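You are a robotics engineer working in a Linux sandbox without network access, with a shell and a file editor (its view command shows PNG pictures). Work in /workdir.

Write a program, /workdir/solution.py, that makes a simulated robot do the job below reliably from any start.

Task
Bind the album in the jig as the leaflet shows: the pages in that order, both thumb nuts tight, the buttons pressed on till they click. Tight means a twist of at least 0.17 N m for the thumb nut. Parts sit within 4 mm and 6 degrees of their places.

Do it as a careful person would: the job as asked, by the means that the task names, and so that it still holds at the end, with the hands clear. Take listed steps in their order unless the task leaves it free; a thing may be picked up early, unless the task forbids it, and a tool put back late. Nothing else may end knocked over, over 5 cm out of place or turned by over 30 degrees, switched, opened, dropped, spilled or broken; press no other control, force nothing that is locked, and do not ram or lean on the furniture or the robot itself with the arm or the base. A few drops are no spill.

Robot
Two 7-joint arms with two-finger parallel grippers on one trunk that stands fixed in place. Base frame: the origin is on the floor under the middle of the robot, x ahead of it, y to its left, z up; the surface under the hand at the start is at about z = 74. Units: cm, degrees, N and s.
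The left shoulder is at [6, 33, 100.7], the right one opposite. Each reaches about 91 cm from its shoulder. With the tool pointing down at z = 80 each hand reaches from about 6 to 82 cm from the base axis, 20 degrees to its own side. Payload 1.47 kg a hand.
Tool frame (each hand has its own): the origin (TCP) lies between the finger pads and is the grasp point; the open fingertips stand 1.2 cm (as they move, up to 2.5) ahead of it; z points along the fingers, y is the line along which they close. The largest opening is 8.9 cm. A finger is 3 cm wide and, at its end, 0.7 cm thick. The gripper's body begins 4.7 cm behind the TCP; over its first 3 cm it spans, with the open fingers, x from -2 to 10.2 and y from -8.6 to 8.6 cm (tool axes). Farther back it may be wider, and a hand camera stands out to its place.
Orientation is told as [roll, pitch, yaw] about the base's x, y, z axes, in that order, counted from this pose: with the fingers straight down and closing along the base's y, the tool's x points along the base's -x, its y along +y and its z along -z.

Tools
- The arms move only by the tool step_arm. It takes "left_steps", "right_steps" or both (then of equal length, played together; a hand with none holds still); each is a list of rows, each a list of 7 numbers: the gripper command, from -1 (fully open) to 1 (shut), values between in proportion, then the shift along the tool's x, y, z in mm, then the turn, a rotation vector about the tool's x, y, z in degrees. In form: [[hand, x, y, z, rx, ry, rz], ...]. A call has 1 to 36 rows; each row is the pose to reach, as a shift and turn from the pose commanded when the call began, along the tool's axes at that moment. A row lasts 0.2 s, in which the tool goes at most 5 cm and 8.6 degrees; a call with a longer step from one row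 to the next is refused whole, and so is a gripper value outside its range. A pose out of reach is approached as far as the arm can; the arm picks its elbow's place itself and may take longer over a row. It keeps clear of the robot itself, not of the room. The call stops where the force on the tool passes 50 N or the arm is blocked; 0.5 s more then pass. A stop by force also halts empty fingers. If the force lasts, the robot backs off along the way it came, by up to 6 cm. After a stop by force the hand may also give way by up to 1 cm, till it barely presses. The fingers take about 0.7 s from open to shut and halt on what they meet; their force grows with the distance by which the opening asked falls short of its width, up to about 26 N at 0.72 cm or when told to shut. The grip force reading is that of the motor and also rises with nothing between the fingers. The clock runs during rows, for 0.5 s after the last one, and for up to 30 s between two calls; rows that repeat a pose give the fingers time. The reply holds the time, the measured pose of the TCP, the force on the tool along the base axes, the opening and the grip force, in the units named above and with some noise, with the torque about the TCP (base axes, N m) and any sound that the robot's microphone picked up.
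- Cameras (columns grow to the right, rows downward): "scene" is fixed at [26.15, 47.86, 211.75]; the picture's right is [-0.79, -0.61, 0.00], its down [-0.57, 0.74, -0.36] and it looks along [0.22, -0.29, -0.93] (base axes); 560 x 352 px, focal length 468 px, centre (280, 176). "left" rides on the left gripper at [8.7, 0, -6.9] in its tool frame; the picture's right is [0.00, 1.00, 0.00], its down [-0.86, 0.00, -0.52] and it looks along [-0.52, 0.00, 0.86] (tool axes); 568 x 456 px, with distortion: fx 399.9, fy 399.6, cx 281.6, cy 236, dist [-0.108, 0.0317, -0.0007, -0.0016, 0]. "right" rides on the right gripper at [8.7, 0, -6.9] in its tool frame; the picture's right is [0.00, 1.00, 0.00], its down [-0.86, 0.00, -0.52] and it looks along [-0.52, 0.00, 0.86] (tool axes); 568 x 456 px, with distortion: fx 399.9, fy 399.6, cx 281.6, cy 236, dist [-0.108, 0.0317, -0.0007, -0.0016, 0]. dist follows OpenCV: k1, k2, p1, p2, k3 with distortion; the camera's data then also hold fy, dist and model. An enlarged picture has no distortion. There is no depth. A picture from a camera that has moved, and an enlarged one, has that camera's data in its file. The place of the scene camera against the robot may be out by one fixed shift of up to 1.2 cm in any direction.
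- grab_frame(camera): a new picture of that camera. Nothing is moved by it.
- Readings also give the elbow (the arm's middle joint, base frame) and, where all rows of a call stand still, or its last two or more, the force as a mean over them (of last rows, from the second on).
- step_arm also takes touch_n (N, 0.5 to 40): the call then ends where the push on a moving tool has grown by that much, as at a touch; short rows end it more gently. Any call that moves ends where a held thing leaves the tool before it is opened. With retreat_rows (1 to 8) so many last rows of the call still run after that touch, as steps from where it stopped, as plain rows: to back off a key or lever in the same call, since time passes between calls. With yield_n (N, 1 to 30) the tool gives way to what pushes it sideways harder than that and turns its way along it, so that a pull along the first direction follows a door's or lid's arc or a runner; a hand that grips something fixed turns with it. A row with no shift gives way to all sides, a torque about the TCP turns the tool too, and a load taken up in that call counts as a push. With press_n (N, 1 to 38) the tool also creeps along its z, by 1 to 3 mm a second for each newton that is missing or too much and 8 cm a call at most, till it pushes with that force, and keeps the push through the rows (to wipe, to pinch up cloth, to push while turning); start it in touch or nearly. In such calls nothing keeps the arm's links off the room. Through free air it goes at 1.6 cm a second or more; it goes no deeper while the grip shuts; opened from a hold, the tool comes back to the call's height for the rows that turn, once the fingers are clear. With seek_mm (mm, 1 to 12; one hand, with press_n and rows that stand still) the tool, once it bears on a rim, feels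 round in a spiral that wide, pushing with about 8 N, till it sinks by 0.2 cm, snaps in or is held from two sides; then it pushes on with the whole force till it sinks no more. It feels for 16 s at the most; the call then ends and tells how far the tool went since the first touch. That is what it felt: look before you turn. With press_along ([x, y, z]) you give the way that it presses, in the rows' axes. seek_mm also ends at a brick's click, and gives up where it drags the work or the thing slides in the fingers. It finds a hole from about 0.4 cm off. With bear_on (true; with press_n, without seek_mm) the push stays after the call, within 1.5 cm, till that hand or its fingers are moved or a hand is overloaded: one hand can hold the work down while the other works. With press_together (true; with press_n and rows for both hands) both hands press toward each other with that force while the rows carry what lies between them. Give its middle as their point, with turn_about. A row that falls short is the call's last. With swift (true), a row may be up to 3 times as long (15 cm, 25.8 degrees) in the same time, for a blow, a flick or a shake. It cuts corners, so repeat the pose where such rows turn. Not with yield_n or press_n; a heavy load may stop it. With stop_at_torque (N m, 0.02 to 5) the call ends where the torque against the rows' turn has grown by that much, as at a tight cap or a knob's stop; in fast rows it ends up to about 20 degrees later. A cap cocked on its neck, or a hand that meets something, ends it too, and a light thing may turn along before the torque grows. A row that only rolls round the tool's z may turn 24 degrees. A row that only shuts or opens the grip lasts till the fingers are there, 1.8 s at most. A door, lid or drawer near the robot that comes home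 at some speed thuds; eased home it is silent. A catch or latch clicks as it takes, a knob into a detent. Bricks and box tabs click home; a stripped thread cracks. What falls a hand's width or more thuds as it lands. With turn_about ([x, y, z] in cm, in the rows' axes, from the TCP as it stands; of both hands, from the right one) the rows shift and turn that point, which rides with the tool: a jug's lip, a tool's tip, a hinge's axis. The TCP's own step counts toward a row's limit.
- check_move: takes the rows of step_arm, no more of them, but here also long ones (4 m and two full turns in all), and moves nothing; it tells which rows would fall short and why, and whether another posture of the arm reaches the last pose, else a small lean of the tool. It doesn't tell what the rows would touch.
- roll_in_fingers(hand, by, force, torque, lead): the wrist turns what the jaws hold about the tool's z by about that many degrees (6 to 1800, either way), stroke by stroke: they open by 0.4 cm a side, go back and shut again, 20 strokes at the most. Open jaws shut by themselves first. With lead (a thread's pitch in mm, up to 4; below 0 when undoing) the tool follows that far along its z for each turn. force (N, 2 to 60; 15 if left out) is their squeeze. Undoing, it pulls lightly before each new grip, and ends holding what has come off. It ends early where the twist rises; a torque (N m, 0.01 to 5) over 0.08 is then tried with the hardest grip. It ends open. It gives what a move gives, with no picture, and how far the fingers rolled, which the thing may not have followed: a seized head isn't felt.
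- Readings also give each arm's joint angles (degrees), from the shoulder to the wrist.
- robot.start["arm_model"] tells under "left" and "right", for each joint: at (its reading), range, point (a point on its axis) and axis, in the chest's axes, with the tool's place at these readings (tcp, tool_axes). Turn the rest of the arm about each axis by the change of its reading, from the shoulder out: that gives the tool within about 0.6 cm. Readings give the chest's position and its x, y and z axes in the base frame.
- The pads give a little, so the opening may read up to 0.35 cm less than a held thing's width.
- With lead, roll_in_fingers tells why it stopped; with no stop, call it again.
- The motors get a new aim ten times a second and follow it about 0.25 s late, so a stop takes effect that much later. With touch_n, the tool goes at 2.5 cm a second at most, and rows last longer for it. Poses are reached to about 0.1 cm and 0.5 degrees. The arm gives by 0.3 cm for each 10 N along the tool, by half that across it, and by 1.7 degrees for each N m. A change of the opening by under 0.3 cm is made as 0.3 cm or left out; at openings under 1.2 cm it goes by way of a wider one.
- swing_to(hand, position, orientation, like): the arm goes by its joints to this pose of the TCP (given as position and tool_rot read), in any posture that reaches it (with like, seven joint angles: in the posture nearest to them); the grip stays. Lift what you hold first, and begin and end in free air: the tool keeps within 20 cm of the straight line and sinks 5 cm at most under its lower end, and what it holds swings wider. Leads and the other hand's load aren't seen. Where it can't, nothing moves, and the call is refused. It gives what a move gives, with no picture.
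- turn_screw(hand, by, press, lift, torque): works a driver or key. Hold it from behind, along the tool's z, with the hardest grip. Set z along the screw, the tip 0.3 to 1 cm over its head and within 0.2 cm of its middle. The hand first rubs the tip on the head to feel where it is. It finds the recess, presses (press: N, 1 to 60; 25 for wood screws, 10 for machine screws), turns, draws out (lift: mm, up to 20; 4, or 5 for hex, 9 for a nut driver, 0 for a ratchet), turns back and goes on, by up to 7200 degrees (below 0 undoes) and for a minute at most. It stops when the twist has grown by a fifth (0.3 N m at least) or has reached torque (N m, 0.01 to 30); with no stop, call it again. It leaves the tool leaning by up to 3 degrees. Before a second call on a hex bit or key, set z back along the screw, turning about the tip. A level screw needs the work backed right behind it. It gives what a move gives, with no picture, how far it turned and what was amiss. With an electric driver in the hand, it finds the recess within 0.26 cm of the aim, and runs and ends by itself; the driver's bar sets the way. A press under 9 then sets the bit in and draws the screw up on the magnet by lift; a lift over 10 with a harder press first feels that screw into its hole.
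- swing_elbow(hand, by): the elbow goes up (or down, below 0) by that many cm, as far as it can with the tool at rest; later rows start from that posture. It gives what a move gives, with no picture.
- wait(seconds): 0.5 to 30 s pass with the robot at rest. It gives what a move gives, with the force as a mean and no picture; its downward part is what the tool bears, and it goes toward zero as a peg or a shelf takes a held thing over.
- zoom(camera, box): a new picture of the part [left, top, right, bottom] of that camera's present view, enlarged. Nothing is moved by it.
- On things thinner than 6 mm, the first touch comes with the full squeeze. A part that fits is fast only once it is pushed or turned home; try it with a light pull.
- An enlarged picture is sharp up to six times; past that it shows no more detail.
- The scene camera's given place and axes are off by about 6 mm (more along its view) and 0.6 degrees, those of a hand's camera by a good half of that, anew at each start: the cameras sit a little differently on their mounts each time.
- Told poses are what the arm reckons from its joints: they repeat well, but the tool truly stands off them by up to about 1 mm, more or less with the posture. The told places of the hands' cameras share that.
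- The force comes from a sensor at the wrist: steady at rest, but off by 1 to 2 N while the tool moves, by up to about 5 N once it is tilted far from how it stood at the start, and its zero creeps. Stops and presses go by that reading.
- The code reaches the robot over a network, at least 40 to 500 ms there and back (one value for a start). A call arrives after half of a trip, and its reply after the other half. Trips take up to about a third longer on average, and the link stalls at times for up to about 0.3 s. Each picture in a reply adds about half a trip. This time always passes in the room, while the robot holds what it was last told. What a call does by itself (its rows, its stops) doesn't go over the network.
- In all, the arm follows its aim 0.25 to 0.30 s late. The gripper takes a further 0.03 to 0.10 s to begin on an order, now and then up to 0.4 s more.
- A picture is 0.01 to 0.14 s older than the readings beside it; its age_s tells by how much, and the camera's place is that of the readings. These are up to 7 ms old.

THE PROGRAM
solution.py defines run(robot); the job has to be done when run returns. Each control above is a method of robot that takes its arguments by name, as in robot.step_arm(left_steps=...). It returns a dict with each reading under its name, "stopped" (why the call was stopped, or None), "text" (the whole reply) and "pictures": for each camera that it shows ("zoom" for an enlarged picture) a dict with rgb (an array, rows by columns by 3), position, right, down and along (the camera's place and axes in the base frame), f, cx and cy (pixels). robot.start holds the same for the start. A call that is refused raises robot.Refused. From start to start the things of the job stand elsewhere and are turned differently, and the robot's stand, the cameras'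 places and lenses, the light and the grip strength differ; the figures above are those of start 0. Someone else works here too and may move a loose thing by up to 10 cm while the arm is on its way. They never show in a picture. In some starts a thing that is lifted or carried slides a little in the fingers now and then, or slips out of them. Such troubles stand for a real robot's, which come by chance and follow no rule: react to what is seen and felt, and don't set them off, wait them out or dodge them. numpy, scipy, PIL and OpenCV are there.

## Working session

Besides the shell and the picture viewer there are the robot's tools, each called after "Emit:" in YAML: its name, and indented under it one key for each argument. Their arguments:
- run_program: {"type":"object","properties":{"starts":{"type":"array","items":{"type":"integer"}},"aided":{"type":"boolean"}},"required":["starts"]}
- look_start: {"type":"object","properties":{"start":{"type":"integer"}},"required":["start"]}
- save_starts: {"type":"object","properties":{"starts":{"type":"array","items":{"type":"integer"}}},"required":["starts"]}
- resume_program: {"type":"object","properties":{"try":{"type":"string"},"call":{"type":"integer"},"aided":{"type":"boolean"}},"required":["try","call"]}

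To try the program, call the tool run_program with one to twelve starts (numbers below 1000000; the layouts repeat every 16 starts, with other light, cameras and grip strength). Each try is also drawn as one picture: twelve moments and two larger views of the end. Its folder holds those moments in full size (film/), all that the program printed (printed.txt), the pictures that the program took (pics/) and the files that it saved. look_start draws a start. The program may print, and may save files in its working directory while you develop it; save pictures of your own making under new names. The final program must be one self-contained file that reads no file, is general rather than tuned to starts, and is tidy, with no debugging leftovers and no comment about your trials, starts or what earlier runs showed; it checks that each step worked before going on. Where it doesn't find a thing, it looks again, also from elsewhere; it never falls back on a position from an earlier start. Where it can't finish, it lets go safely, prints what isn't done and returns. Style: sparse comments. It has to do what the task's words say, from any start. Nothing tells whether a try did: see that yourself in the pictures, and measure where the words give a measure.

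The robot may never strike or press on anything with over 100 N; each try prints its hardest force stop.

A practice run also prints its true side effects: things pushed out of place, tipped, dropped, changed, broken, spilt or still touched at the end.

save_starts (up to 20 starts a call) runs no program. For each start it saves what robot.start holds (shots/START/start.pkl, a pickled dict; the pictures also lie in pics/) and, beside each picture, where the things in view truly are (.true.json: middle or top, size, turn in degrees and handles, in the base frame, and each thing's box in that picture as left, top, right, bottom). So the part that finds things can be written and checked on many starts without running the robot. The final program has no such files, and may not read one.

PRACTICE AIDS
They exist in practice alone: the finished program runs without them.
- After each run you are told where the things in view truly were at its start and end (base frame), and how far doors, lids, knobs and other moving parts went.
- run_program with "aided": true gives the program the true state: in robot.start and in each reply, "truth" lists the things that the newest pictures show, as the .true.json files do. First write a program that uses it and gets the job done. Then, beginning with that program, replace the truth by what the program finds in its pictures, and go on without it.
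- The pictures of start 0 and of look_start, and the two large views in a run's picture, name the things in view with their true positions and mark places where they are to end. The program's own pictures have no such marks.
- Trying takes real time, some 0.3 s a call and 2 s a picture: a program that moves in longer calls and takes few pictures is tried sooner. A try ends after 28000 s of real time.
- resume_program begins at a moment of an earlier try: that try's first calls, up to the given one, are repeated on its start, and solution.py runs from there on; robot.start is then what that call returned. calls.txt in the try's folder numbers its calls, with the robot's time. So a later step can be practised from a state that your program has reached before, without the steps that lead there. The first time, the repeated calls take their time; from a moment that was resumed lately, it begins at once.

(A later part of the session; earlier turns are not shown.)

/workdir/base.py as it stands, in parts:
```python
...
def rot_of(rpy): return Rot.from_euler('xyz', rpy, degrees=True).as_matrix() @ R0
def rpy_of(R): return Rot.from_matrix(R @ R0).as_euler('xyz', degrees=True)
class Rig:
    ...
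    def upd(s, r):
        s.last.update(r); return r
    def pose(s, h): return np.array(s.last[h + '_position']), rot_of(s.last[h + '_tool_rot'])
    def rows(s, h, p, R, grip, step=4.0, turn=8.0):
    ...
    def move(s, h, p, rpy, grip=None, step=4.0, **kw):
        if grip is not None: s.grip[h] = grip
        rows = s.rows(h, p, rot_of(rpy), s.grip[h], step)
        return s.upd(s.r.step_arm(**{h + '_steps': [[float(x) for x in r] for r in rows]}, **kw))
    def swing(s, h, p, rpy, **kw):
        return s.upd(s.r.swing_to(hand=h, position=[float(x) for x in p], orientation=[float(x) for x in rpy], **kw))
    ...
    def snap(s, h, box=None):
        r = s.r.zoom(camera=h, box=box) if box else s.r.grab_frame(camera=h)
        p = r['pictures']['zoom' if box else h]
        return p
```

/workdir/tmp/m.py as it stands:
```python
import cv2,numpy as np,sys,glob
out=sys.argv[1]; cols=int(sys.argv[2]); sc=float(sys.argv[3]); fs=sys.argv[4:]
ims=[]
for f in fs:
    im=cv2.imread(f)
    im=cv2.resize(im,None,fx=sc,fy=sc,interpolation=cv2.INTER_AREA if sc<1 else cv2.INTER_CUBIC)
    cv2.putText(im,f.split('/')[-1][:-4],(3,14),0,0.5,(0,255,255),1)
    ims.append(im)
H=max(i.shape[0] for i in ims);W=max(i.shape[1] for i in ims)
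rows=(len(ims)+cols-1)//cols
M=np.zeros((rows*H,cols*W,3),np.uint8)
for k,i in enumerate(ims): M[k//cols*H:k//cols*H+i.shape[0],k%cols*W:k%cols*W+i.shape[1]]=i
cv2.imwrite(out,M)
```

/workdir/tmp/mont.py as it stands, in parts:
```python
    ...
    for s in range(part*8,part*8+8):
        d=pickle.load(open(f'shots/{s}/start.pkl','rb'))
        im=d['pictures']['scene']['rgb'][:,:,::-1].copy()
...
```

View /workdir/tmp/a.png

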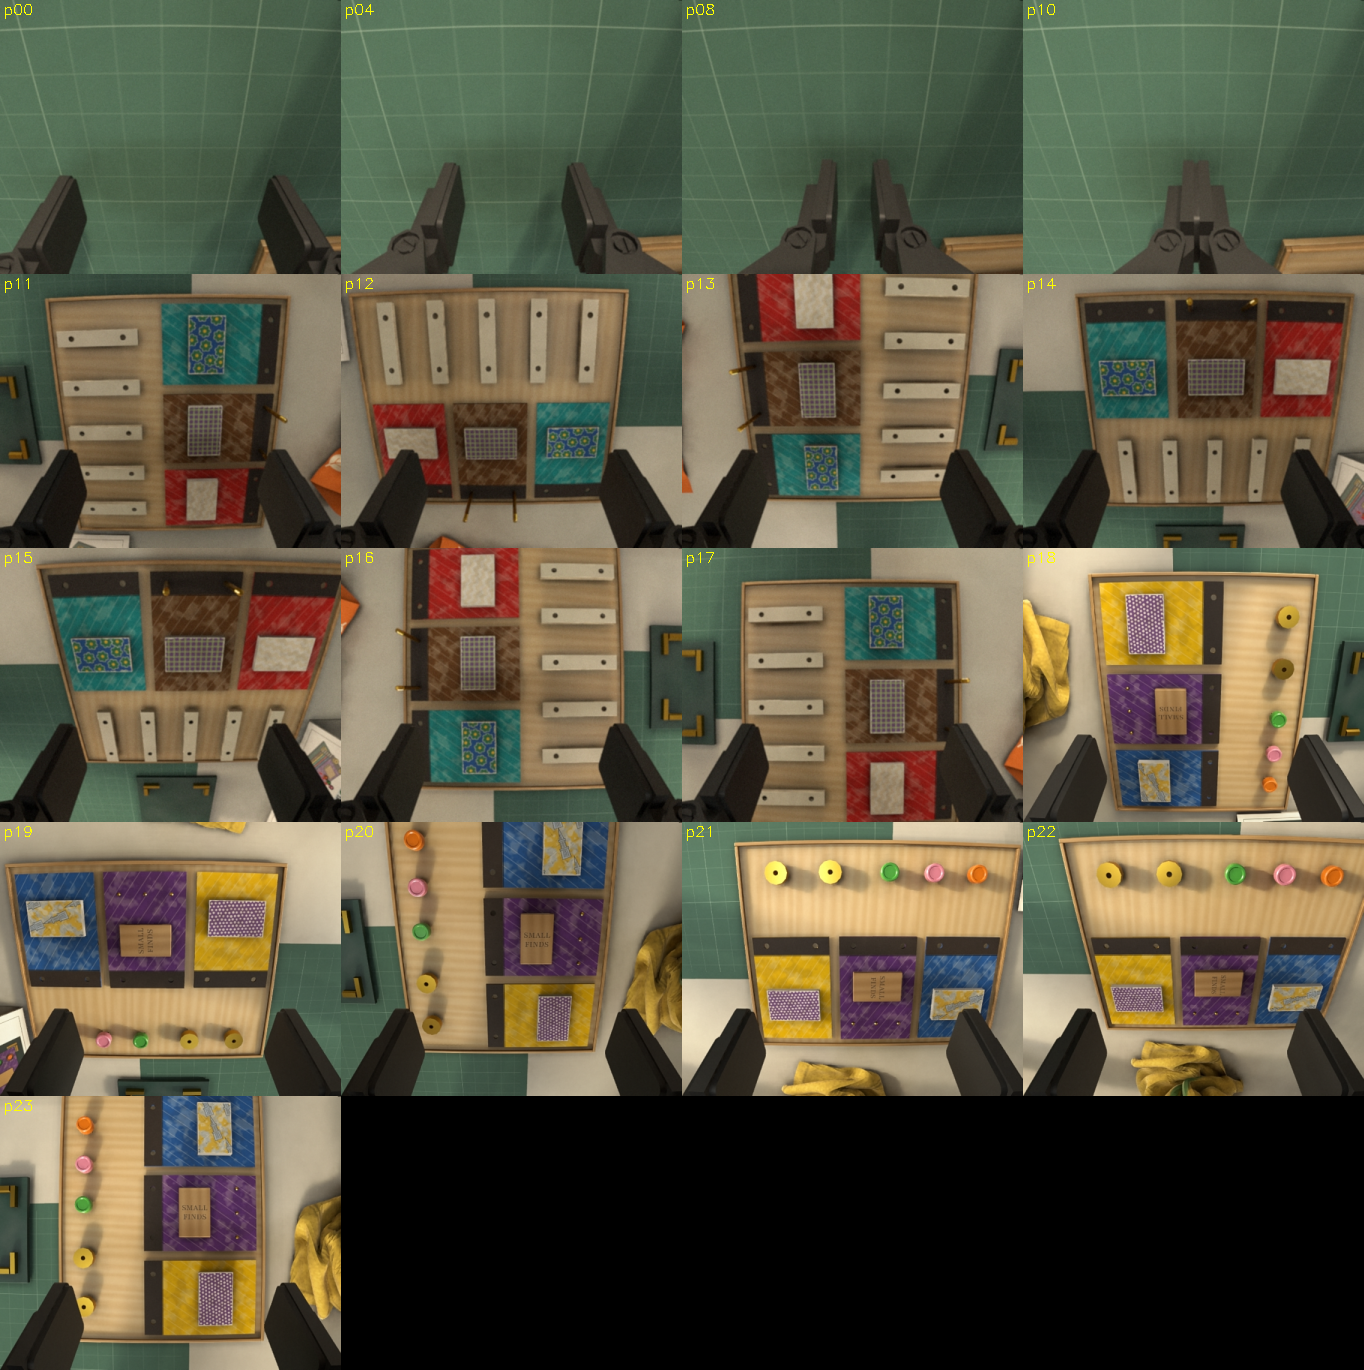

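```bash
cd /workdir; cat > geo.py <<'E'
import numpy as np, cv2, pickle, time
from scipy.spatial.transform import Rotation as Rot
from scipy.optimize import least_squares
def rotvec(v): return cv2.Rodrigues(np.asarray(v, float))[0]
class View:
    def __init__(s, pic, mount=np.zeros(6)):
        s.rgb = pic['rgb']; s.f = np.array([pic['f'], pic.get('fy', pic['f'])]); s.c = np.array([pic['cx'], pic['cy']])
        s.dist = np.array(pic.get('dist', np.zeros(5)), float)
        u, _, vt = np.linalg.svd(np.array([pic['right'], pic['down'], pic['along']], float).T)
        s.R0 = u @ vt; s.C0 = np.array(pic['position'], float); s.pic = pic
        s.set(mount)
    def set(s, m):
        s.C = s.C0 + s.R0 @ m[:3]; s.R = s.R0 @ rotvec(m[3:6])
    def project(s, P):
        q = (P - s.C) @ s.R
        x, y = q[..., 0] / q[..., 2], q[..., 1] / q[..., 2]
        k1, k2, p1, p2, k3 = s.dist
        r = x * x + y * y; a = 1 + r * (k1 + r * (k2 + r * k3))
        return np.stack([x * a + 2 * p1 * x * y + p2 * (r + 2 * x * x), y * a + p1 * (r + 2 * y * y) + 2 * p2 * x * y], -1) * s.f + s.c
    def ray(s, uv):
        uv = np.asarray(uv, float).reshape(-1, 1, 2)
        K = np.array([[s.f[0], 0, s.c[0]], [0, s.f[1], s.c[1]], [0, 0, 1]])
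        n = cv2.undistortPointsIter(uv, K, s.dist, None, None, (3, 20, 1e-9)).reshape(-1, 2)
        return np.c_[n, np.ones(len(n))] @ s.R.T
    def onplane(s, uv, z):
        d = s.ray(uv); return s.C + d * ((z - s.C[2]) / d[:, 2])[:, None]
    def top(s, c, size, res, z, yaw=0, off=0.0):
        w, h = int(size[0] / res), int(size[1] / res)
        u, v = np.meshgrid((np.arange(w) - (w - 1) / 2) * res, -(np.arange(h) - (h - 1) / 2) * res)
        a = np.radians(yaw)
        P = np.stack([c[0] + u * np.cos(a) - v * np.sin(a), c[1] + u * np.sin(a) + v * np.cos(a), np.full_like(u, z)], -1)
        uv = s.project(P).astype(np.float32) - np.float32(off)
        return cv2.remap(s.rgb, uv[..., 0], uv[..., 1], cv2.INTER_CUBIC), uv
def tracks(views, c, z, size=(36, 32), res=0.06):
    tops = []; oks = []; uvs = []
    for v in views:
        im, uv = v.top(c, size, res, z)
        g = np.log(im.astype(np.float32) + 20)
        tops.append(cv2.GaussianBlur(g, (0, 0), 1.0)); uvs.append(uv)
        H, W = v.rgb.shape[:2]
        ok = (uv[..., 0] > 3) & (uv[..., 0] < W - 4) & (uv[..., 1] > 3) & (uv[..., 1] < H - 4) & ~((uv[..., 1] > 285) & (np.abs(uv[..., 0] - v.c[0]) > 130))
        oks.append(cv2.erode(ok.astype(np.uint8), np.ones((21, 21), np.uint8), borderValue=0))
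    out = []
    r, S = 9, 16
    m = oks[0].copy(); m[:r+S] = 0; m[-r-S:] = 0; m[:, :r+S] = 0; m[:, -r-S:] = 0
    pts = cv2.goodFeaturesToTrack(tops[0].mean(2), 300, 0.01, 10, mask=m, blockSize=7)[:, 0].astype(int)
    for x, y in pts:
        T = tops[0][y - r:y + r + 1, x - r:x + r + 1]; tr = {0: uvs[0][y, x].astype(float)}
        for k in range(1, len(views)):
            sc = cv2.matchTemplate(tops[k][y - r - S:y + r + S + 1, x - r - S:x + r + S + 1], T, cv2.TM_CCOEFF_NORMED)
            j, i = np.unravel_index(sc.argmax(), sc.shape)
            if sc[j, i] < 0.85 or min(i, j) == 0 or max(i, j) == 2 * S or not oks[k][y + j - S, x + i - S]: continue
            s2 = sc.copy(); s2[max(j - 3, 0):j + 4, max(i - 3, 0):i + 4] = -1
            if s2.max() > sc[j, i] - 0.04: continue
            p = sc[j - 1:j + 2, i - 1:i + 2]
            gx = np.array([p[1, 2] - p[1, 0], p[2, 1] - p[0, 1]]) / 2
            hxy = (p[2, 2] + p[0, 0] - p[0, 2] - p[2, 0]) / 4
            d = -np.linalg.solve([[p[1, 2] + p[1, 0] - 2 * p[1, 1], hxy], [hxy, p[2, 1] + p[0, 1] - 2 * p[1, 1]]], gx)
            if np.abs(d).max() > 1: continue
            tr[k] = np.array([cv2.getRectSubPix(np.ascontiguousarray(uvs[k][y+j-S-2:y+j-S+3, x+i-S-2:x+i-S+3, a]), (1, 1), (2 + d[0], 2 + d[1]))[0, 0] for a in (0, 1)], float)
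        if len(tr) >= 3: out.append(tr)
    return out
def bundle(views, trs, per_view=0.0, verbose=True):
    n = len(views); UV = np.zeros((len(trs), n, 2)); M = np.zeros((len(trs), n), bool)
    for i, t in enumerate(trs):
        for k, uv in t.items(): UV[i, k] = uv; M[i, k] = True
    for v in views: v.set(np.zeros(6))
    D = np.stack([v.ray(UV[:, k]) @ v.R for k, v in enumerate(views)], 1); D /= np.linalg.norm(D, axis=2, keepdims=True)
    W = M.astype(float)
    def solve(x):
        for k, v in enumerate(views): v.set(x[:6] + (x[6 + 6 * k:12 + 6 * k] if per_view else 0))
        d = np.stack([D[:, k] @ v.R.T for k, v in enumerate(views)], 1); C = np.array([v.C for v in views])
        A = (np.eye(3) - d[..., None] * d[..., None, :])
        Aw = A * W[..., None, None]
        P = np.linalg.solve(Aw.sum(1) + 1e-9*np.eye(3), np.einsum('ikab,kb->ia', Aw, C)[..., None])[..., 0]
        e = np.einsum('ikab,ikb->ika', A, P[:, None] - C)
        return P, e
    def res(x):
        P, e = solve(x)
        r = [(e * np.sqrt(W)[..., None])[M].ravel() / 0.03, x[:3] / 0.3, x[3:6] / 0.006]
        if per_view: r.append((x[6:].reshape(-1, 6) / (per_view * np.array([1, 1, 1, .02, .02, .02]))).ravel())
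        return np.concatenate(r)
    x = np.zeros(6 + 6 * n * bool(per_view))
    for sc in (0.3, 0.1, 0.05, 0.03, 0.03):
        x = least_squares(res, x, method='lm', x_scale='jac', max_nfev=200).x
        P, e = solve(x); en = np.linalg.norm(e, axis=2)
        W = M / (1 + (en / sc) ** 2) ** 2
    if verbose:
        print('tracks', len(trs), 'median err mm', np.median(en[M]) * 10, 'mount mm', np.round(x[:3] * 10, 2), 'deg', np.round(np.degrees(x[3:6]), 3))
        if per_view: print(np.round(x[6:].reshape(-1, 6) * [10, 10, 10, 57.3, 57.3, 57.3], 2))
    return x, P, W
E
cat > tmp/t1.py <<'E'
import sys; sys.path.insert(0,'.')
from geo import *
P=pickle.load(open('runs/005_start7/pics.pkl','rb'))
for tag,c in (('calL',(60,36)),('calR',(60,-19))):
    V=[View(p) for p in P if p['tag']==tag]
    t=time.time(); tr=tracks(V,c,75.1); print(time.time()-t)
    x,Pts,W=bundle(V,tr); print(time.time()-t)
    good=(W>0.3).sum(1)>=4
    print(np.histogram(Pts[good,2],np.arange(73.5,76.5,0.1)))
    x,Pts,W=bundle(V,tr,0.03); print(time.time()-t)
    good=(W>0.3).sum(1)>=4
    print(np.histogram(Pts[good,2],np.arange(73.5,76.5,0.1))[0])
    ims=[v.top(c,(36,32),0.03,75.5)[0] for v in V]
    cv2.imwrite(f'tmp/{tag}.png',np.median(ims,0).astype(np.uint8)[:,:,::-1])
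E
python3 tmp/t1.py
```

```text
11.466569900512695
tracks 197 median err mm 0.32201074113297923 mount mm [-1.81  2.65  2.4 ] deg [-0.54   0.044 -0.166]
11.690576314926147
(array([0, 0, 0, 0, 0, 0, 0, 0, 0, 0, 0, 0, 0, 0, 0, 0, 0, 3, 0, 0, 0, 1,
       1, 0, 0, 0, 0, 0, 0]), array([73.5, 73.6, 73.7, 73.8, 73.9, 74. , 74.1, 74.2, 74.3, 74.4, 74.5,
       74.6, 74.7, 74.8, 74.9, 75. , 75.1, 75.2, 75.3, 75.4, 75.5, 75.6,
       75.7, 75.8, 75.9, 76. , 76.1, 76.2, 76.3, 76.4]))
tracks 197 median err mm 0.07011880362285386 mount mm [-0.99  3.41  2.07] deg [-0.39  -0.119  0.039]
[[-0.24  0.22 -0.02 -0.02 -0.03  0.04]
 [ 0.24 -0.    0.04  0.    0.03 -0.01]
 [-0.   -0.01  0.    0.   -0.   -0.  ]
 [-0.12 -0.25 -0.07  0.02 -0.   -0.03]
 [ 0.02  0.    0.25 -0.   -0.01  0.03]
 [-0.   -0.02  0.    0.   -0.    0.  ]
 [ 0.09  0.1  -0.18 -0.01  0.01 -0.04]]
13.34550428390503
[ 0  0  0  0  0  0  0  0  0  0  4 20 36  6  0  0  0 46  4  2  0 10  2  0
  0  0  0  0  0]
9.415139198303223
tracks 231 median err mm 0.24823223578602482 mount mm [-2.91 -0.35  7.14] deg [-0.209  0.111 -0.924]
9.583961725234985
(array([ 0,  0,  0,  0,  0,  0,  0,  0,  0,  0,  1,  7, 12, 14,  2,  0,  0,
        0, 16,  2,  2,  1,  0,  0,  1,  0,  0,  0,  0]), array([73.5, 73.6, 73.7, 73.8, 73.9, 74. , 74.1, 74.2, 74.3, 74.4, 74.5,
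       74.6, 74.7, 74.8, 74.9, 75. , 75.1, 75.2, 75.3, 75.4, 75.5, 75.6,
       75.7, 75.8, 75.9, 76. , 76.1, 76.2, 76.3, 76.4]))
tracks 231 median err mm 0.05128910128877122 mount mm [-2.15  0.06  2.65] deg [-0.122 -0.053 -0.216]
[[ 0.33  0.07  0.06 -0.01  0.03 -0.02]
 [-0.08 -0.09 -0.04  0.    0.   -0.01]
 [-0.26 -0.15 -0.28 -0.   -0.   -0.05]
 [-0.08 -0.07  0.48  0.01 -0.01 -0.  ]
 [-0.09  0.02  0.52 -0.   -0.02  0.03]
 [ 0.15  0.22 -0.72  0.01  0.01  0.05]]
10.543248414993286
[ 0  0  0  0  0  0  0  0  0  1  3 56  5 42  0  1  0  0 53  3  9  0  2  0
  0  0  0  0  0]
```

```bash
cd /workdir; cat > exp.py <<'E'
def run(robot):
    g = Rig(robot)
    pics = []
    def look(h, tgt, dist, yaw, pitch=0, tag='', half=None, swing=True):
        R = rot_of([0, 0, yaw]) @ Rot.from_euler('y', pitch, degrees=True).as_matrix()
        cam = np.array(tgt) - dist * (R @ np.array([-0.517, 0, 0.856]))
        p = cam - R @ np.array([8.7, 0, -6.9])
        try:
            if swing: g.swing(h, p, rpy_of(R))
            else: g.move(h, p, rpy_of(R))
        except robot.Refused as e:
            print('refused', tag, e); return
        g.upd(robot.wait(seconds=0.5))
        w = half / dist * 400
        pic = g.snap(h, [int(282 - w), int(236 - w * .8), int(282 + w), int(236 + w * .8)]); pic['tag'] = tag; pic['hand'] = h; pic['tool'] = g.pose(h); pic['q'] = g.last[h+'_joint angles']; pics.append(pic)
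    h = 'left'
    look(h, [59, 8.5, 75], 30, 180, 31, 'jig', 10)
    look(h, [54.3, 15.5, 75], 28, 180, 31, 'bracket', 2.5)
    look(h, [54.3, 15.5, 75], 28, 180, -20, 'bracket', 2.5)
    look(h, [54.9, 27.7, 75.5], 28, 180, 31, 'spacer', 5.5)
    look(h, [49.1, 27.7, 75.3], 34, 0, -40, 'spacer side', 5.5)
    look(h, [60.6, 42.1, 75], 30, 180, 31, 'back', 8)
    look(h, [50, 42, 75], 30, 180, 31, 'teal', 8)
    look(h, [71.2, 42.2, 75], 30, 180, 31, 'red', 8)
    look(h, [60.6, 48.2, 78], 32, 270, -35, 'posts', 5)
    look(h, [57.6, 48.2, 80], 30, 270, -35, 'post tip', 2)
    look(h, [60.6, 42.1, 77], 38, 0, -40, 'back side', 8)
    g.swing('left', [42, 40, 100], [0, 0, 0])
    h = 'right'
    look(h, [50.4, -22.8, 75], 30, 180, 31, 'yellow', 8)
    look(h, [61, -22.8, 75], 30, 180, 31, 'purple', 8)
    look(h, [71.6, -22.8, 75], 30, 180, 31, 'blue', 8)
    look(h, [55.5, -8.5, 75.5], 28, 180, 31, 'nut', 2.3)
    look(h, [62, -8.5, 75.5], 28, 180, 31, 'button', 2.3)
    look(h, [62, -8.5, 75.5], 34, 270, -45, 'button side', 2.5)
    look(h, [55.5, -8.5, 75.5], 34, 270, -45, 'nut side', 2.5)
    look(h, [61, -27.5, 75.2], 34, 90, -40, 'studs side', 4)
    pickle.dump(pics, open('pics.pkl', 'wb'))
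E
cat base.py exp.py > solution.py
```

```text
(no output)
```

Emit:
run_program:
  starts: [7]
  aided: true

```text
start 7: the program ran to its end; ended at 54 s after 50 calls; force stops 1, the hardest at 50 N; side effects: fair tee is still touched; picture: runs/006_start7/film.png
truly, at the start (base frame, cm): binding jig middle [59.0, 8.5, 74.7], turned -90.0 degrees; brown back cover middle [60.6, 42.1, 77.8], turned -90.0 degrees; spacer strip middle [49.1, 27.6, 75.5], turned 0.0 degrees; yellow album page middle [50.4, -22.8, 75.1], turned -90.0 degrees; spacer strip middle [54.9, 27.7, 75.5], turned 0.0 degrees; teal album page middle [50.0, 42.0, 75.1], turned -90.0 degrees; spacer strip middle [60.7, 27.7, 75.5], turned 0.0 degrees; red album page middle [71.2, 42.2, 75.1], turned -90.0 degrees; spacer strip middle [66.5, 27.7, 75.5], turned 0.0 degrees; blue album page middle [71.6, -22.8, 75.1], turned -90.0 degrees; spacer strip middle [72.3, 27.8, 75.5], turned 0.0 degrees; purple front cover middle [61.0, -22.8, 75.1], turned -90.0 degrees; thumb nut middle [49.5, -8.5, 75.2], turned 90.0 degrees; thumb nut middle [55.5, -8.5, 75.2], turned 90.0 degrees; pink snap button middle [67.0, -8.5, 75.6], turned 90.0 degrees; green snap button middle [62.0, -8.5, 75.6], turned 90.0 degrees
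truly, at the end (base frame, cm): binding jig middle [59.0, 8.5, 74.7], turned -90.0 degrees; brown back cover middle [60.6, 42.1, 77.8], turned -90.0 degrees; spacer strip middle [49.1, 27.6, 75.5], turned 0.0 degrees; yellow album page middle [50.4, -22.8, 75.1], turned -90.0 degrees; spacer strip middle [54.9, 27.7, 75.5], turned 0.0 degrees; teal album page middle [50.0, 42.0, 75.1], turned -90.0 degrees; spacer strip middle [60.7, 27.7, 75.5], turned 0.0 degrees; red album page middle [71.2, 42.2, 75.1], turned -90.0 degrees; spacer strip middle [66.5, 27.7, 75.5], turned 0.0 degrees; blue album page middle [71.6, -22.8, 75.1], turned -90.0 degrees; spacer strip middle [72.3, 27.8, 75.5], turned 0.0 degrees; purple front cover middle [61.0, -22.8, 75.1], turned -90.0 degrees; thumb nut middle [49.5, -8.5, 75.2], turned 90.0 degrees; thumb nut middle [55.5, -8.5, 75.2], turned 90.0 degrees; pink snap button middle [67.0, -8.5, 75.6], turned 90.0 degrees; green snap button middle [62.0, -8.5, 75.6], turned 90.0 degrees
refused spacer side it found no way there; nothing moved
refused posts it found no way there; nothing moved
refused button side it found no way there; nothing moved
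refused nut side it found no way there; nothing moved
```

```bash
cd /workdir; cat > tmp/t2.py <<'E'
import sys; sys.path.insert(0,'.')
from geo import *
P=pickle.load(open('runs/006_start7/pics.pkl','rb'))
for i,p in enumerate(P):
    print(i,p['tag'],p['tool'][0],p['f'],p['cx'],p['cy'])
    cv2.imwrite(f'tmp/p{i:02d}.png',p['rgb'][:,:,::-1])
E
rm tmp/p??.png; python3 tmp/t2.py; python3 tmp/m.py tmp/a.png 3 1 tmp/p0[0-8].png; python3 tmp/m.py tmp/b.png 3 1 tmp/p09.png tmp/p1?.png
```

```text
0 jig [55.14  8.5  94.58] 832.7 283.5 227.3
1 bracket [50.47 15.54 92.65] 3169.4 284.6 230.4
2 bracket [65.53 15.48 89.09] 3169.4 284.6 230.4
3 spacer [51.06 27.71 93.14] 1436.7 283.9 228.1
4 back [56.81 42.09 94.6 ] 1045.0 283.7 227.7
5 teal [46.15 41.96 94.6 ] 1045.0 283.7 227.7
6 red [67.31 42.25 94.67] 1045.0 283.7 227.7
7 post tip [57.59 64.53 91.44] 4201.6 284.9 231.6
8 back side [35.79 42.06 89.57] 1329.3 283.9 228.0
9 yellow [ 46.56 -22.82  94.64] 1045.0 283.7 227.7
10 purple [ 57.12 -22.83  94.6 ] 1045.0 283.7 227.7
11 blue [ 67.73 -22.82  94.6 ] 1045.0 283.7 227.7
12 nut [51.63 -8.51 93.11] 3411.1 284.3 231.1
13 button [58.15 -8.5  93.1 ] 3411.1 284.3 231.1
14 studs side [ 61.36 -43.77  85.24] 2384.5 284.5 229.2
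```

View /workdir/tmp/a.png

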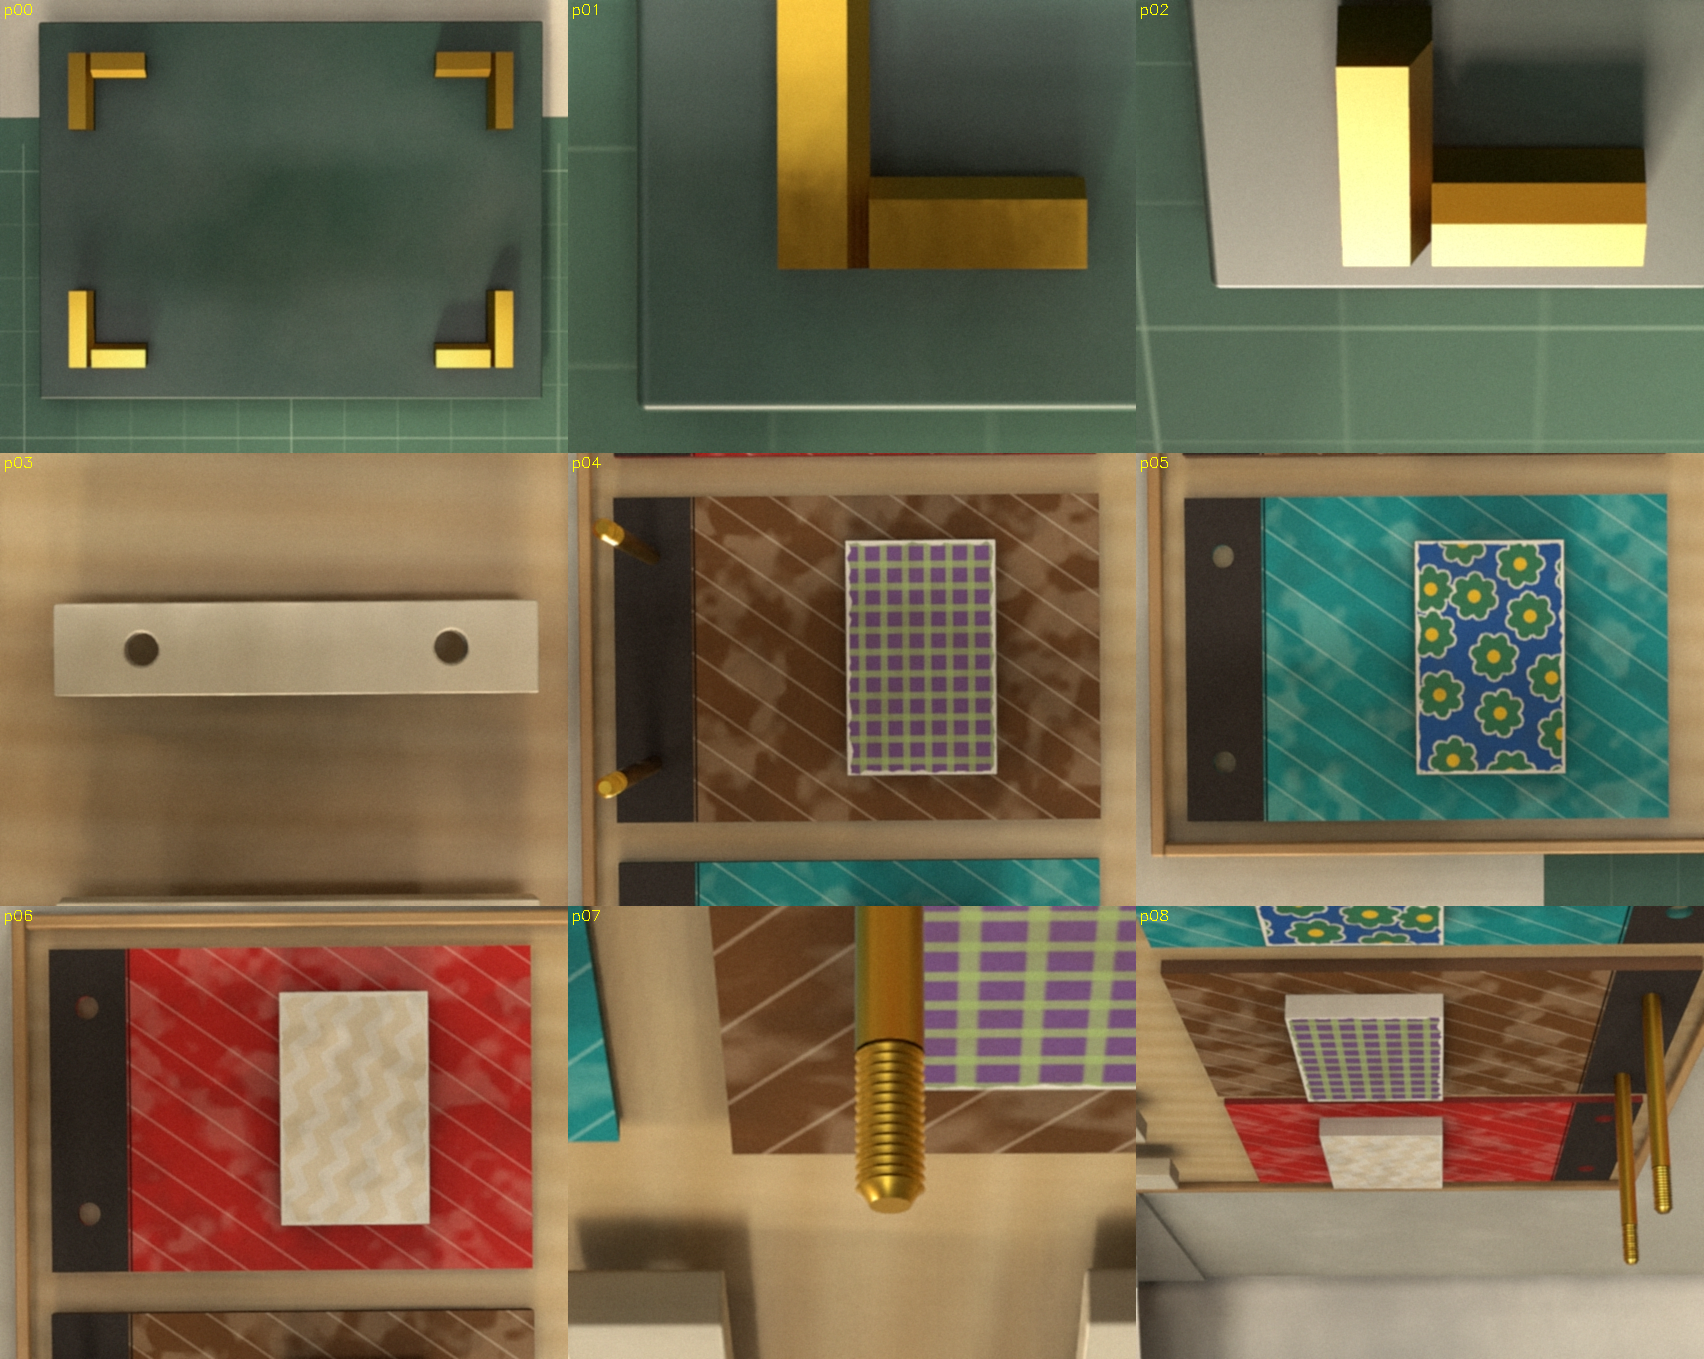

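View /workdir/tmp/b.png

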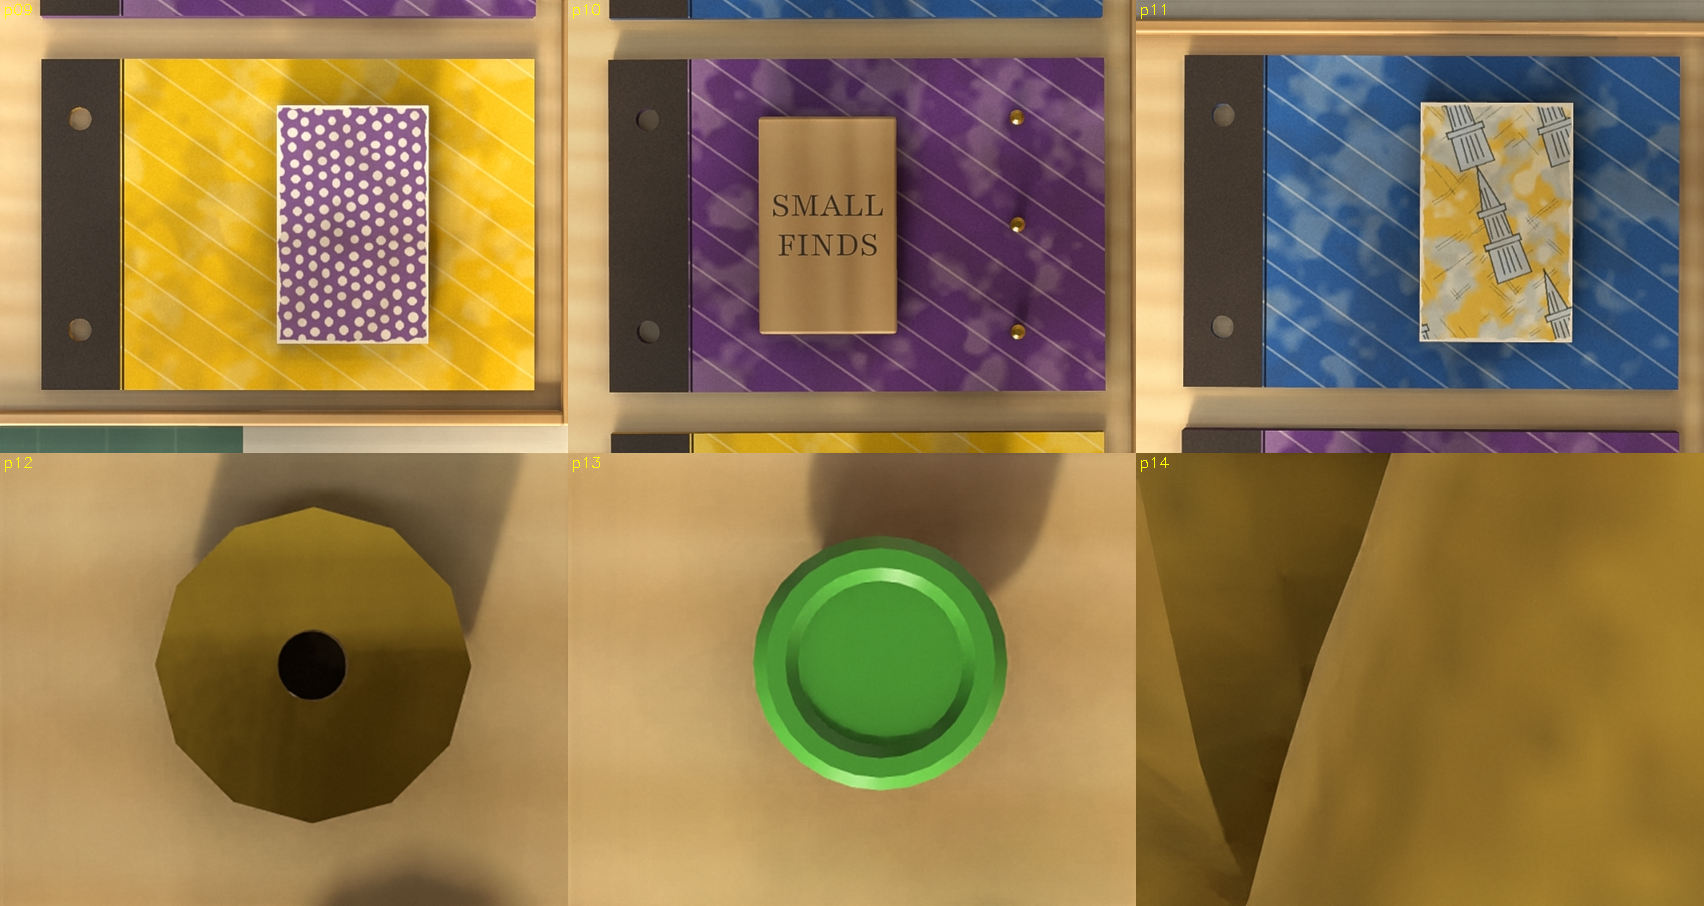

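```bash
cd /workdir; python3 - <<'E'
import pickle, numpy as np, cv2
ims=[]
for s in range(16):
    d=pickle.load(open(f'shots/{s}/start.pkl','rb'))
    for h in ('left','right'):
        p=d['pictures'][h]
        im=cv2.resize(p['rgb'][:,:,::-1],None,fx=.45,fy=.45,interpolation=cv2.INTER_AREA)
        cv2.putText(im,f'{s}{h[0]}',(5,20),0,.6,(0,0,255),2); ims.append(im)
        from scipy.spatial.transform import Rotation as Rot
        R=Rot.from_euler('xyz', d[h+'_tool_rot'], degrees=True).as_matrix() @ np.diag([-1.,1,-1])
        if s<6: print(s,h,np.round(R.T@(p['position']-np.array(d[h+'_position'])),2),np.round(R.T@p['along'],3),p['f'],p['cx'],p['cy'],p['dist'],p['rgb'].shape)
ims+= [ims[0]*0]*4
cv2.imwrite('tmp/a.png',np.vstack([np.hstack(ims[i:i+6]) for i in range(0,36,6)]))
E
```

```text
0 left [ 8.74  0.03 -6.79] [-0.516  0.     0.857] 399.9 281.6 236.0 [-0.108   0.0317 -0.0007 -0.0016  0.    ] (456, 568, 3)
0 right [ 8.66 -0.08 -6.88] [-0.517 -0.     0.856] 399.9 281.6 236.0 [-0.108   0.0317 -0.0007 -0.0016  0.    ] (456, 568, 3)
1 left [ 8.7  -0.07 -6.82] [-0.517 -0.001  0.856] 399.9 281.6 236.0 [-0.108   0.0317 -0.0007 -0.0016  0.    ] (456, 568, 3)
1 right [ 8.6   0.02 -6.93] [-0.517 -0.     0.856] 399.9 281.6 236.0 [-0.108   0.0317 -0.0007 -0.0016  0.    ] (456, 568, 3)
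2 left [ 8.58 -0.02 -6.79] [-0.518 -0.002  0.856] 399.9 281.6 236.0 [-0.108   0.0317 -0.0007 -0.0016  0.    ] (456, 568, 3)
2 right [ 8.74  0.03 -6.92] [-0.517  0.     0.856] 399.9 281.6 236.0 [-0.108   0.0317 -0.0007 -0.0016  0.    ] (456, 568, 3)
3 left [ 8.74  0.06 -6.79] [-0.517  0.001  0.856] 399.9 281.6 236.0 [-0.108   0.0317 -0.0007 -0.0016  0.    ] (456, 568, 3)
3 right [ 8.65 -0.1  -6.93] [-0.517  0.002  0.856] 399.9 281.6 236.0 [-0.108   0.0317 -0.0007 -0.0016  0.    ] (456, 568, 3)
4 left [ 8.67  0.07 -6.83] [-0.517 -0.001  0.856] 399.9 281.6 236.0 [-0.108   0.0317 -0.0007 -0.0016  0.    ] (456, 568, 3)
4 right [ 8.71 -0.06 -6.94] [-0.517 -0.002  0.856] 399.9 281.6 236.0 [-0.108   0.0317 -0.0007 -0.0016  0.    ] (456, 568, 3)
5 left [ 8.56  0.06 -6.8 ] [-0.517  0.     0.856] 399.9 281.6 236.0 [-0.108   0.0317 -0.0007 -0.0016  0.    ] (456, 568, 3)
5 right [ 8.74 -0.01 -6.93] [-0.518 -0.     0.856] 399.9 281.6 236.0 [-0.108   0.0317 -0.0007 -0.0016  0.    ] (456, 568, 3)
```

View /workdir/tmp/a.png

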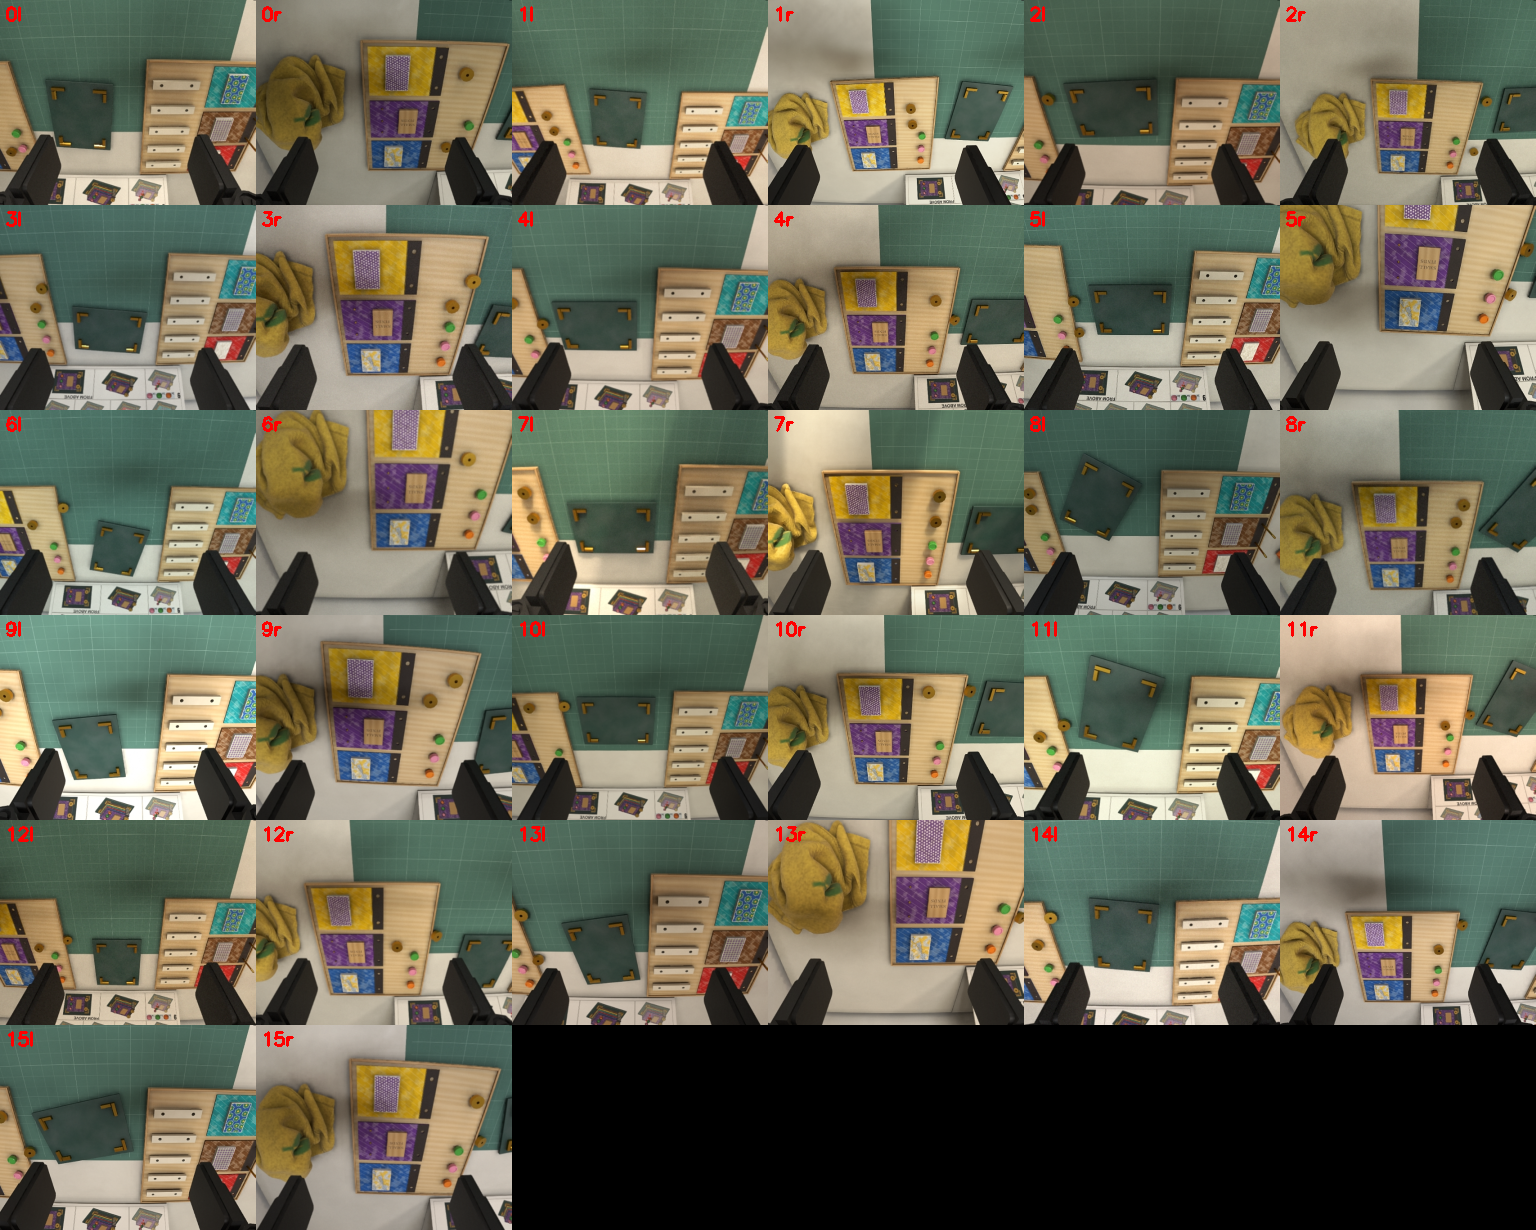

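```bash
cd /workdir; python3 - <<'E'
import pickle, numpy as np, json
for s in range(16):
    for t in json.load(open(f'shots/{s}/pics/000_scene.true.json'))['things']:
        if t['tilt']: print(s,t)
for f in ('runs/005_start7/pics.pkl','runs/006_start7/pics.pkl'):
  for p in pickle.load(open(f,'rb'))[8:]:
    t,R=p['tool']
    print(p['hand'],p['tag'],np.round(R.T@(p['position']-t),2),np.round(R.T@p['along'],3),np.round(R.T@p['right'],3))
E
```

```text
4 {'name': 'thumb nut', 'centre': [57.6, -4.0, 74.9], 'size': [2.5, 2.5, 1.3], 'yaw': -180.0, 'tilt': 23, 'foot_top_z': [73.8, 76.0], 'box': [268, 150, 276, 157]}
5 {'name': 'thumb nut', 'centre': [65.0, -10.4, 74.9], 'size': [2.5, 2.5, 1.3], 'yaw': 148.0, 'tilt': 26, 'foot_top_z': [73.6, 76.2], 'box': [334, 181, 346, 191]}
5 {'name': 'thumb nut', 'centre': [55.9, -9.8, 74.9], 'size': [2.5, 2.5, 1.3], 'yaw': -81.0, 'tilt': 24, 'foot_top_z': [73.7, 76.1], 'box': [304, 204, 317, 214]}
6 {'name': 'thumb nut', 'centre': [50.1, -4.0, 74.9], 'size': [2.5, 2.5, 1.3], 'yaw': -155.0, 'tilt': 24, 'foot_top_z': [73.6, 76.1], 'box': [305, 193, 312, 202]}
10 {'name': 'thumb nut', 'centre': [48.0, -9.1, 74.9], 'size': [2.5, 2.5, 1.3], 'yaw': -111.0, 'tilt': 26, 'foot_top_z': [73.6, 76.1]}
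11 {'name': 'thumb nut', 'centre': [55.2, -4.0, 74.9], 'size': [2.5, 2.5, 1.3], 'yaw': 12.0, 'tilt': 23, 'foot_top_z': [73.7, 76.0], 'box': [334, 157, 345, 168]}
12 {'name': 'thumb nut', 'centre': [56.7, -4.0, 74.9], 'size': [2.5, 2.5, 1.3], 'yaw': 172.0, 'tilt': 25, 'foot_top_z': [73.6, 76.1], 'box': [278, 159, 286, 166]}
13 {'name': 'thumb nut', 'centre': [64.2, -4.0, 74.9], 'size': [2.5, 2.5, 1.3], 'yaw': -68.0, 'tilt': 23, 'foot_top_z': [73.6, 76.1], 'box': [274, 151, 283, 160]}
13 {'name': 'thumb nut', 'centre': [52.4, -3.9, 74.9], 'size': [2.5, 2.5, 1.3], 'yaw': -140.0, 'tilt': 22, 'foot_top_z': [73.6, 76.1], 'box': [298, 185, 307, 194]}
14 {'name': 'thumb nut', 'centre': [53.0, -9.1, 74.9], 'size': [2.5, 2.5, 1.3], 'yaw': 36.0, 'tilt': 26, 'foot_top_z': [73.5, 76.2], 'box': [262, 239, 274, 251]}
15 {'name': 'thumb nut', 'centre': [59.4, -4.4, 74.9], 'size': [2.5, 2.5, 1.3], 'yaw': 151.0, 'tilt': 23, 'foot_top_z': [73.6, 76.1], 'box': [294, 167, 305, 178]}
left grip0.6 [ 8.73 -0.07 -6.8 ] [-0.52  -0.001  0.855] [-0.  1.  0.]
left grip0.8 [ 8.74 -0.11 -6.8 ] [-0.519 -0.001  0.855] [-0.001  1.     0.   ]
left grip1.0 [ 8.74 -0.04 -6.81] [-0.518 -0.001  0.855] [-0.001  1.     0.001]
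left calL [ 8.67 -0.03 -6.8 ] [-0.518  0.     0.856] [ 0.  1. -0.]
left calL [ 8.7   0.05 -6.78] [-0.517 -0.003  0.856] [-0.003  1.     0.002]
left calL [ 8.57  0.06 -6.82] [-0.515 -0.     0.857] [-0.001  1.    -0.001]
left calL [ 8.57 -0.05 -6.86] [-0.517  0.001  0.856] [-0.     1.    -0.002]
left calL [ 8.64 -0.08 -6.83] [-0.517  0.002  0.856] [ 0.001  1.    -0.002]
left calL [ 8.57  0.15 -6.84] [-0.516  0.     0.857] [-0.  1. -0.]
left calL [ 8.63 -0.07 -6.79] [-0.518 -0.     0.855] [-0.001  1.    -0.   ]
right calR [ 8.61  0.04 -6.93] [-0.519 -0.001  0.855] [0.    1.    0.001]
right calR [ 8.61 -0.1  -6.94] [-0.516 -0.002  0.856] [-0.001  1.     0.002]
right calR [ 8.76  0.   -6.92] [-0.516 -0.     0.857] [-0.002  1.    -0.   ]
right calR [ 8.73  0.09 -6.95] [-0.517  0.002  0.856] [-0.001  1.    -0.003]
right calR [ 8.76  0.05 -6.9 ] [-0.517  0.002  0.856] [-0.     1.    -0.002]
right calR [ 8.72 -0.05 -6.92] [-0.516  0.001  0.856] [-0.001  1.    -0.002]
left back side [ 8.78 -0.04 -6.87] [-0.519 -0.002  0.855] [-0.     1.     0.002]
right yellow [ 8.74 -0.03 -6.88] [-0.516  0.     0.857] [-0.001  1.    -0.   ]
right purple [ 8.73 -0.03 -6.87] [-0.516  0.001  0.857] [-0.     1.    -0.002]
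right blue [ 8.74 -0.05 -6.87] [-0.515  0.     0.857] [ 0.  1. -0.]
right nut [ 8.72 -0.04 -6.89] [-0.515  0.001  0.857] [-0.001  1.    -0.001]
right button [ 8.73 -0.01 -6.87] [-0.515  0.001  0.857] [-0.001  1.    -0.002]
right studs side [ 8.65 -0.1  -6.91] [-0.517 -0.001  0.856] [0.001 1.    0.002]
```

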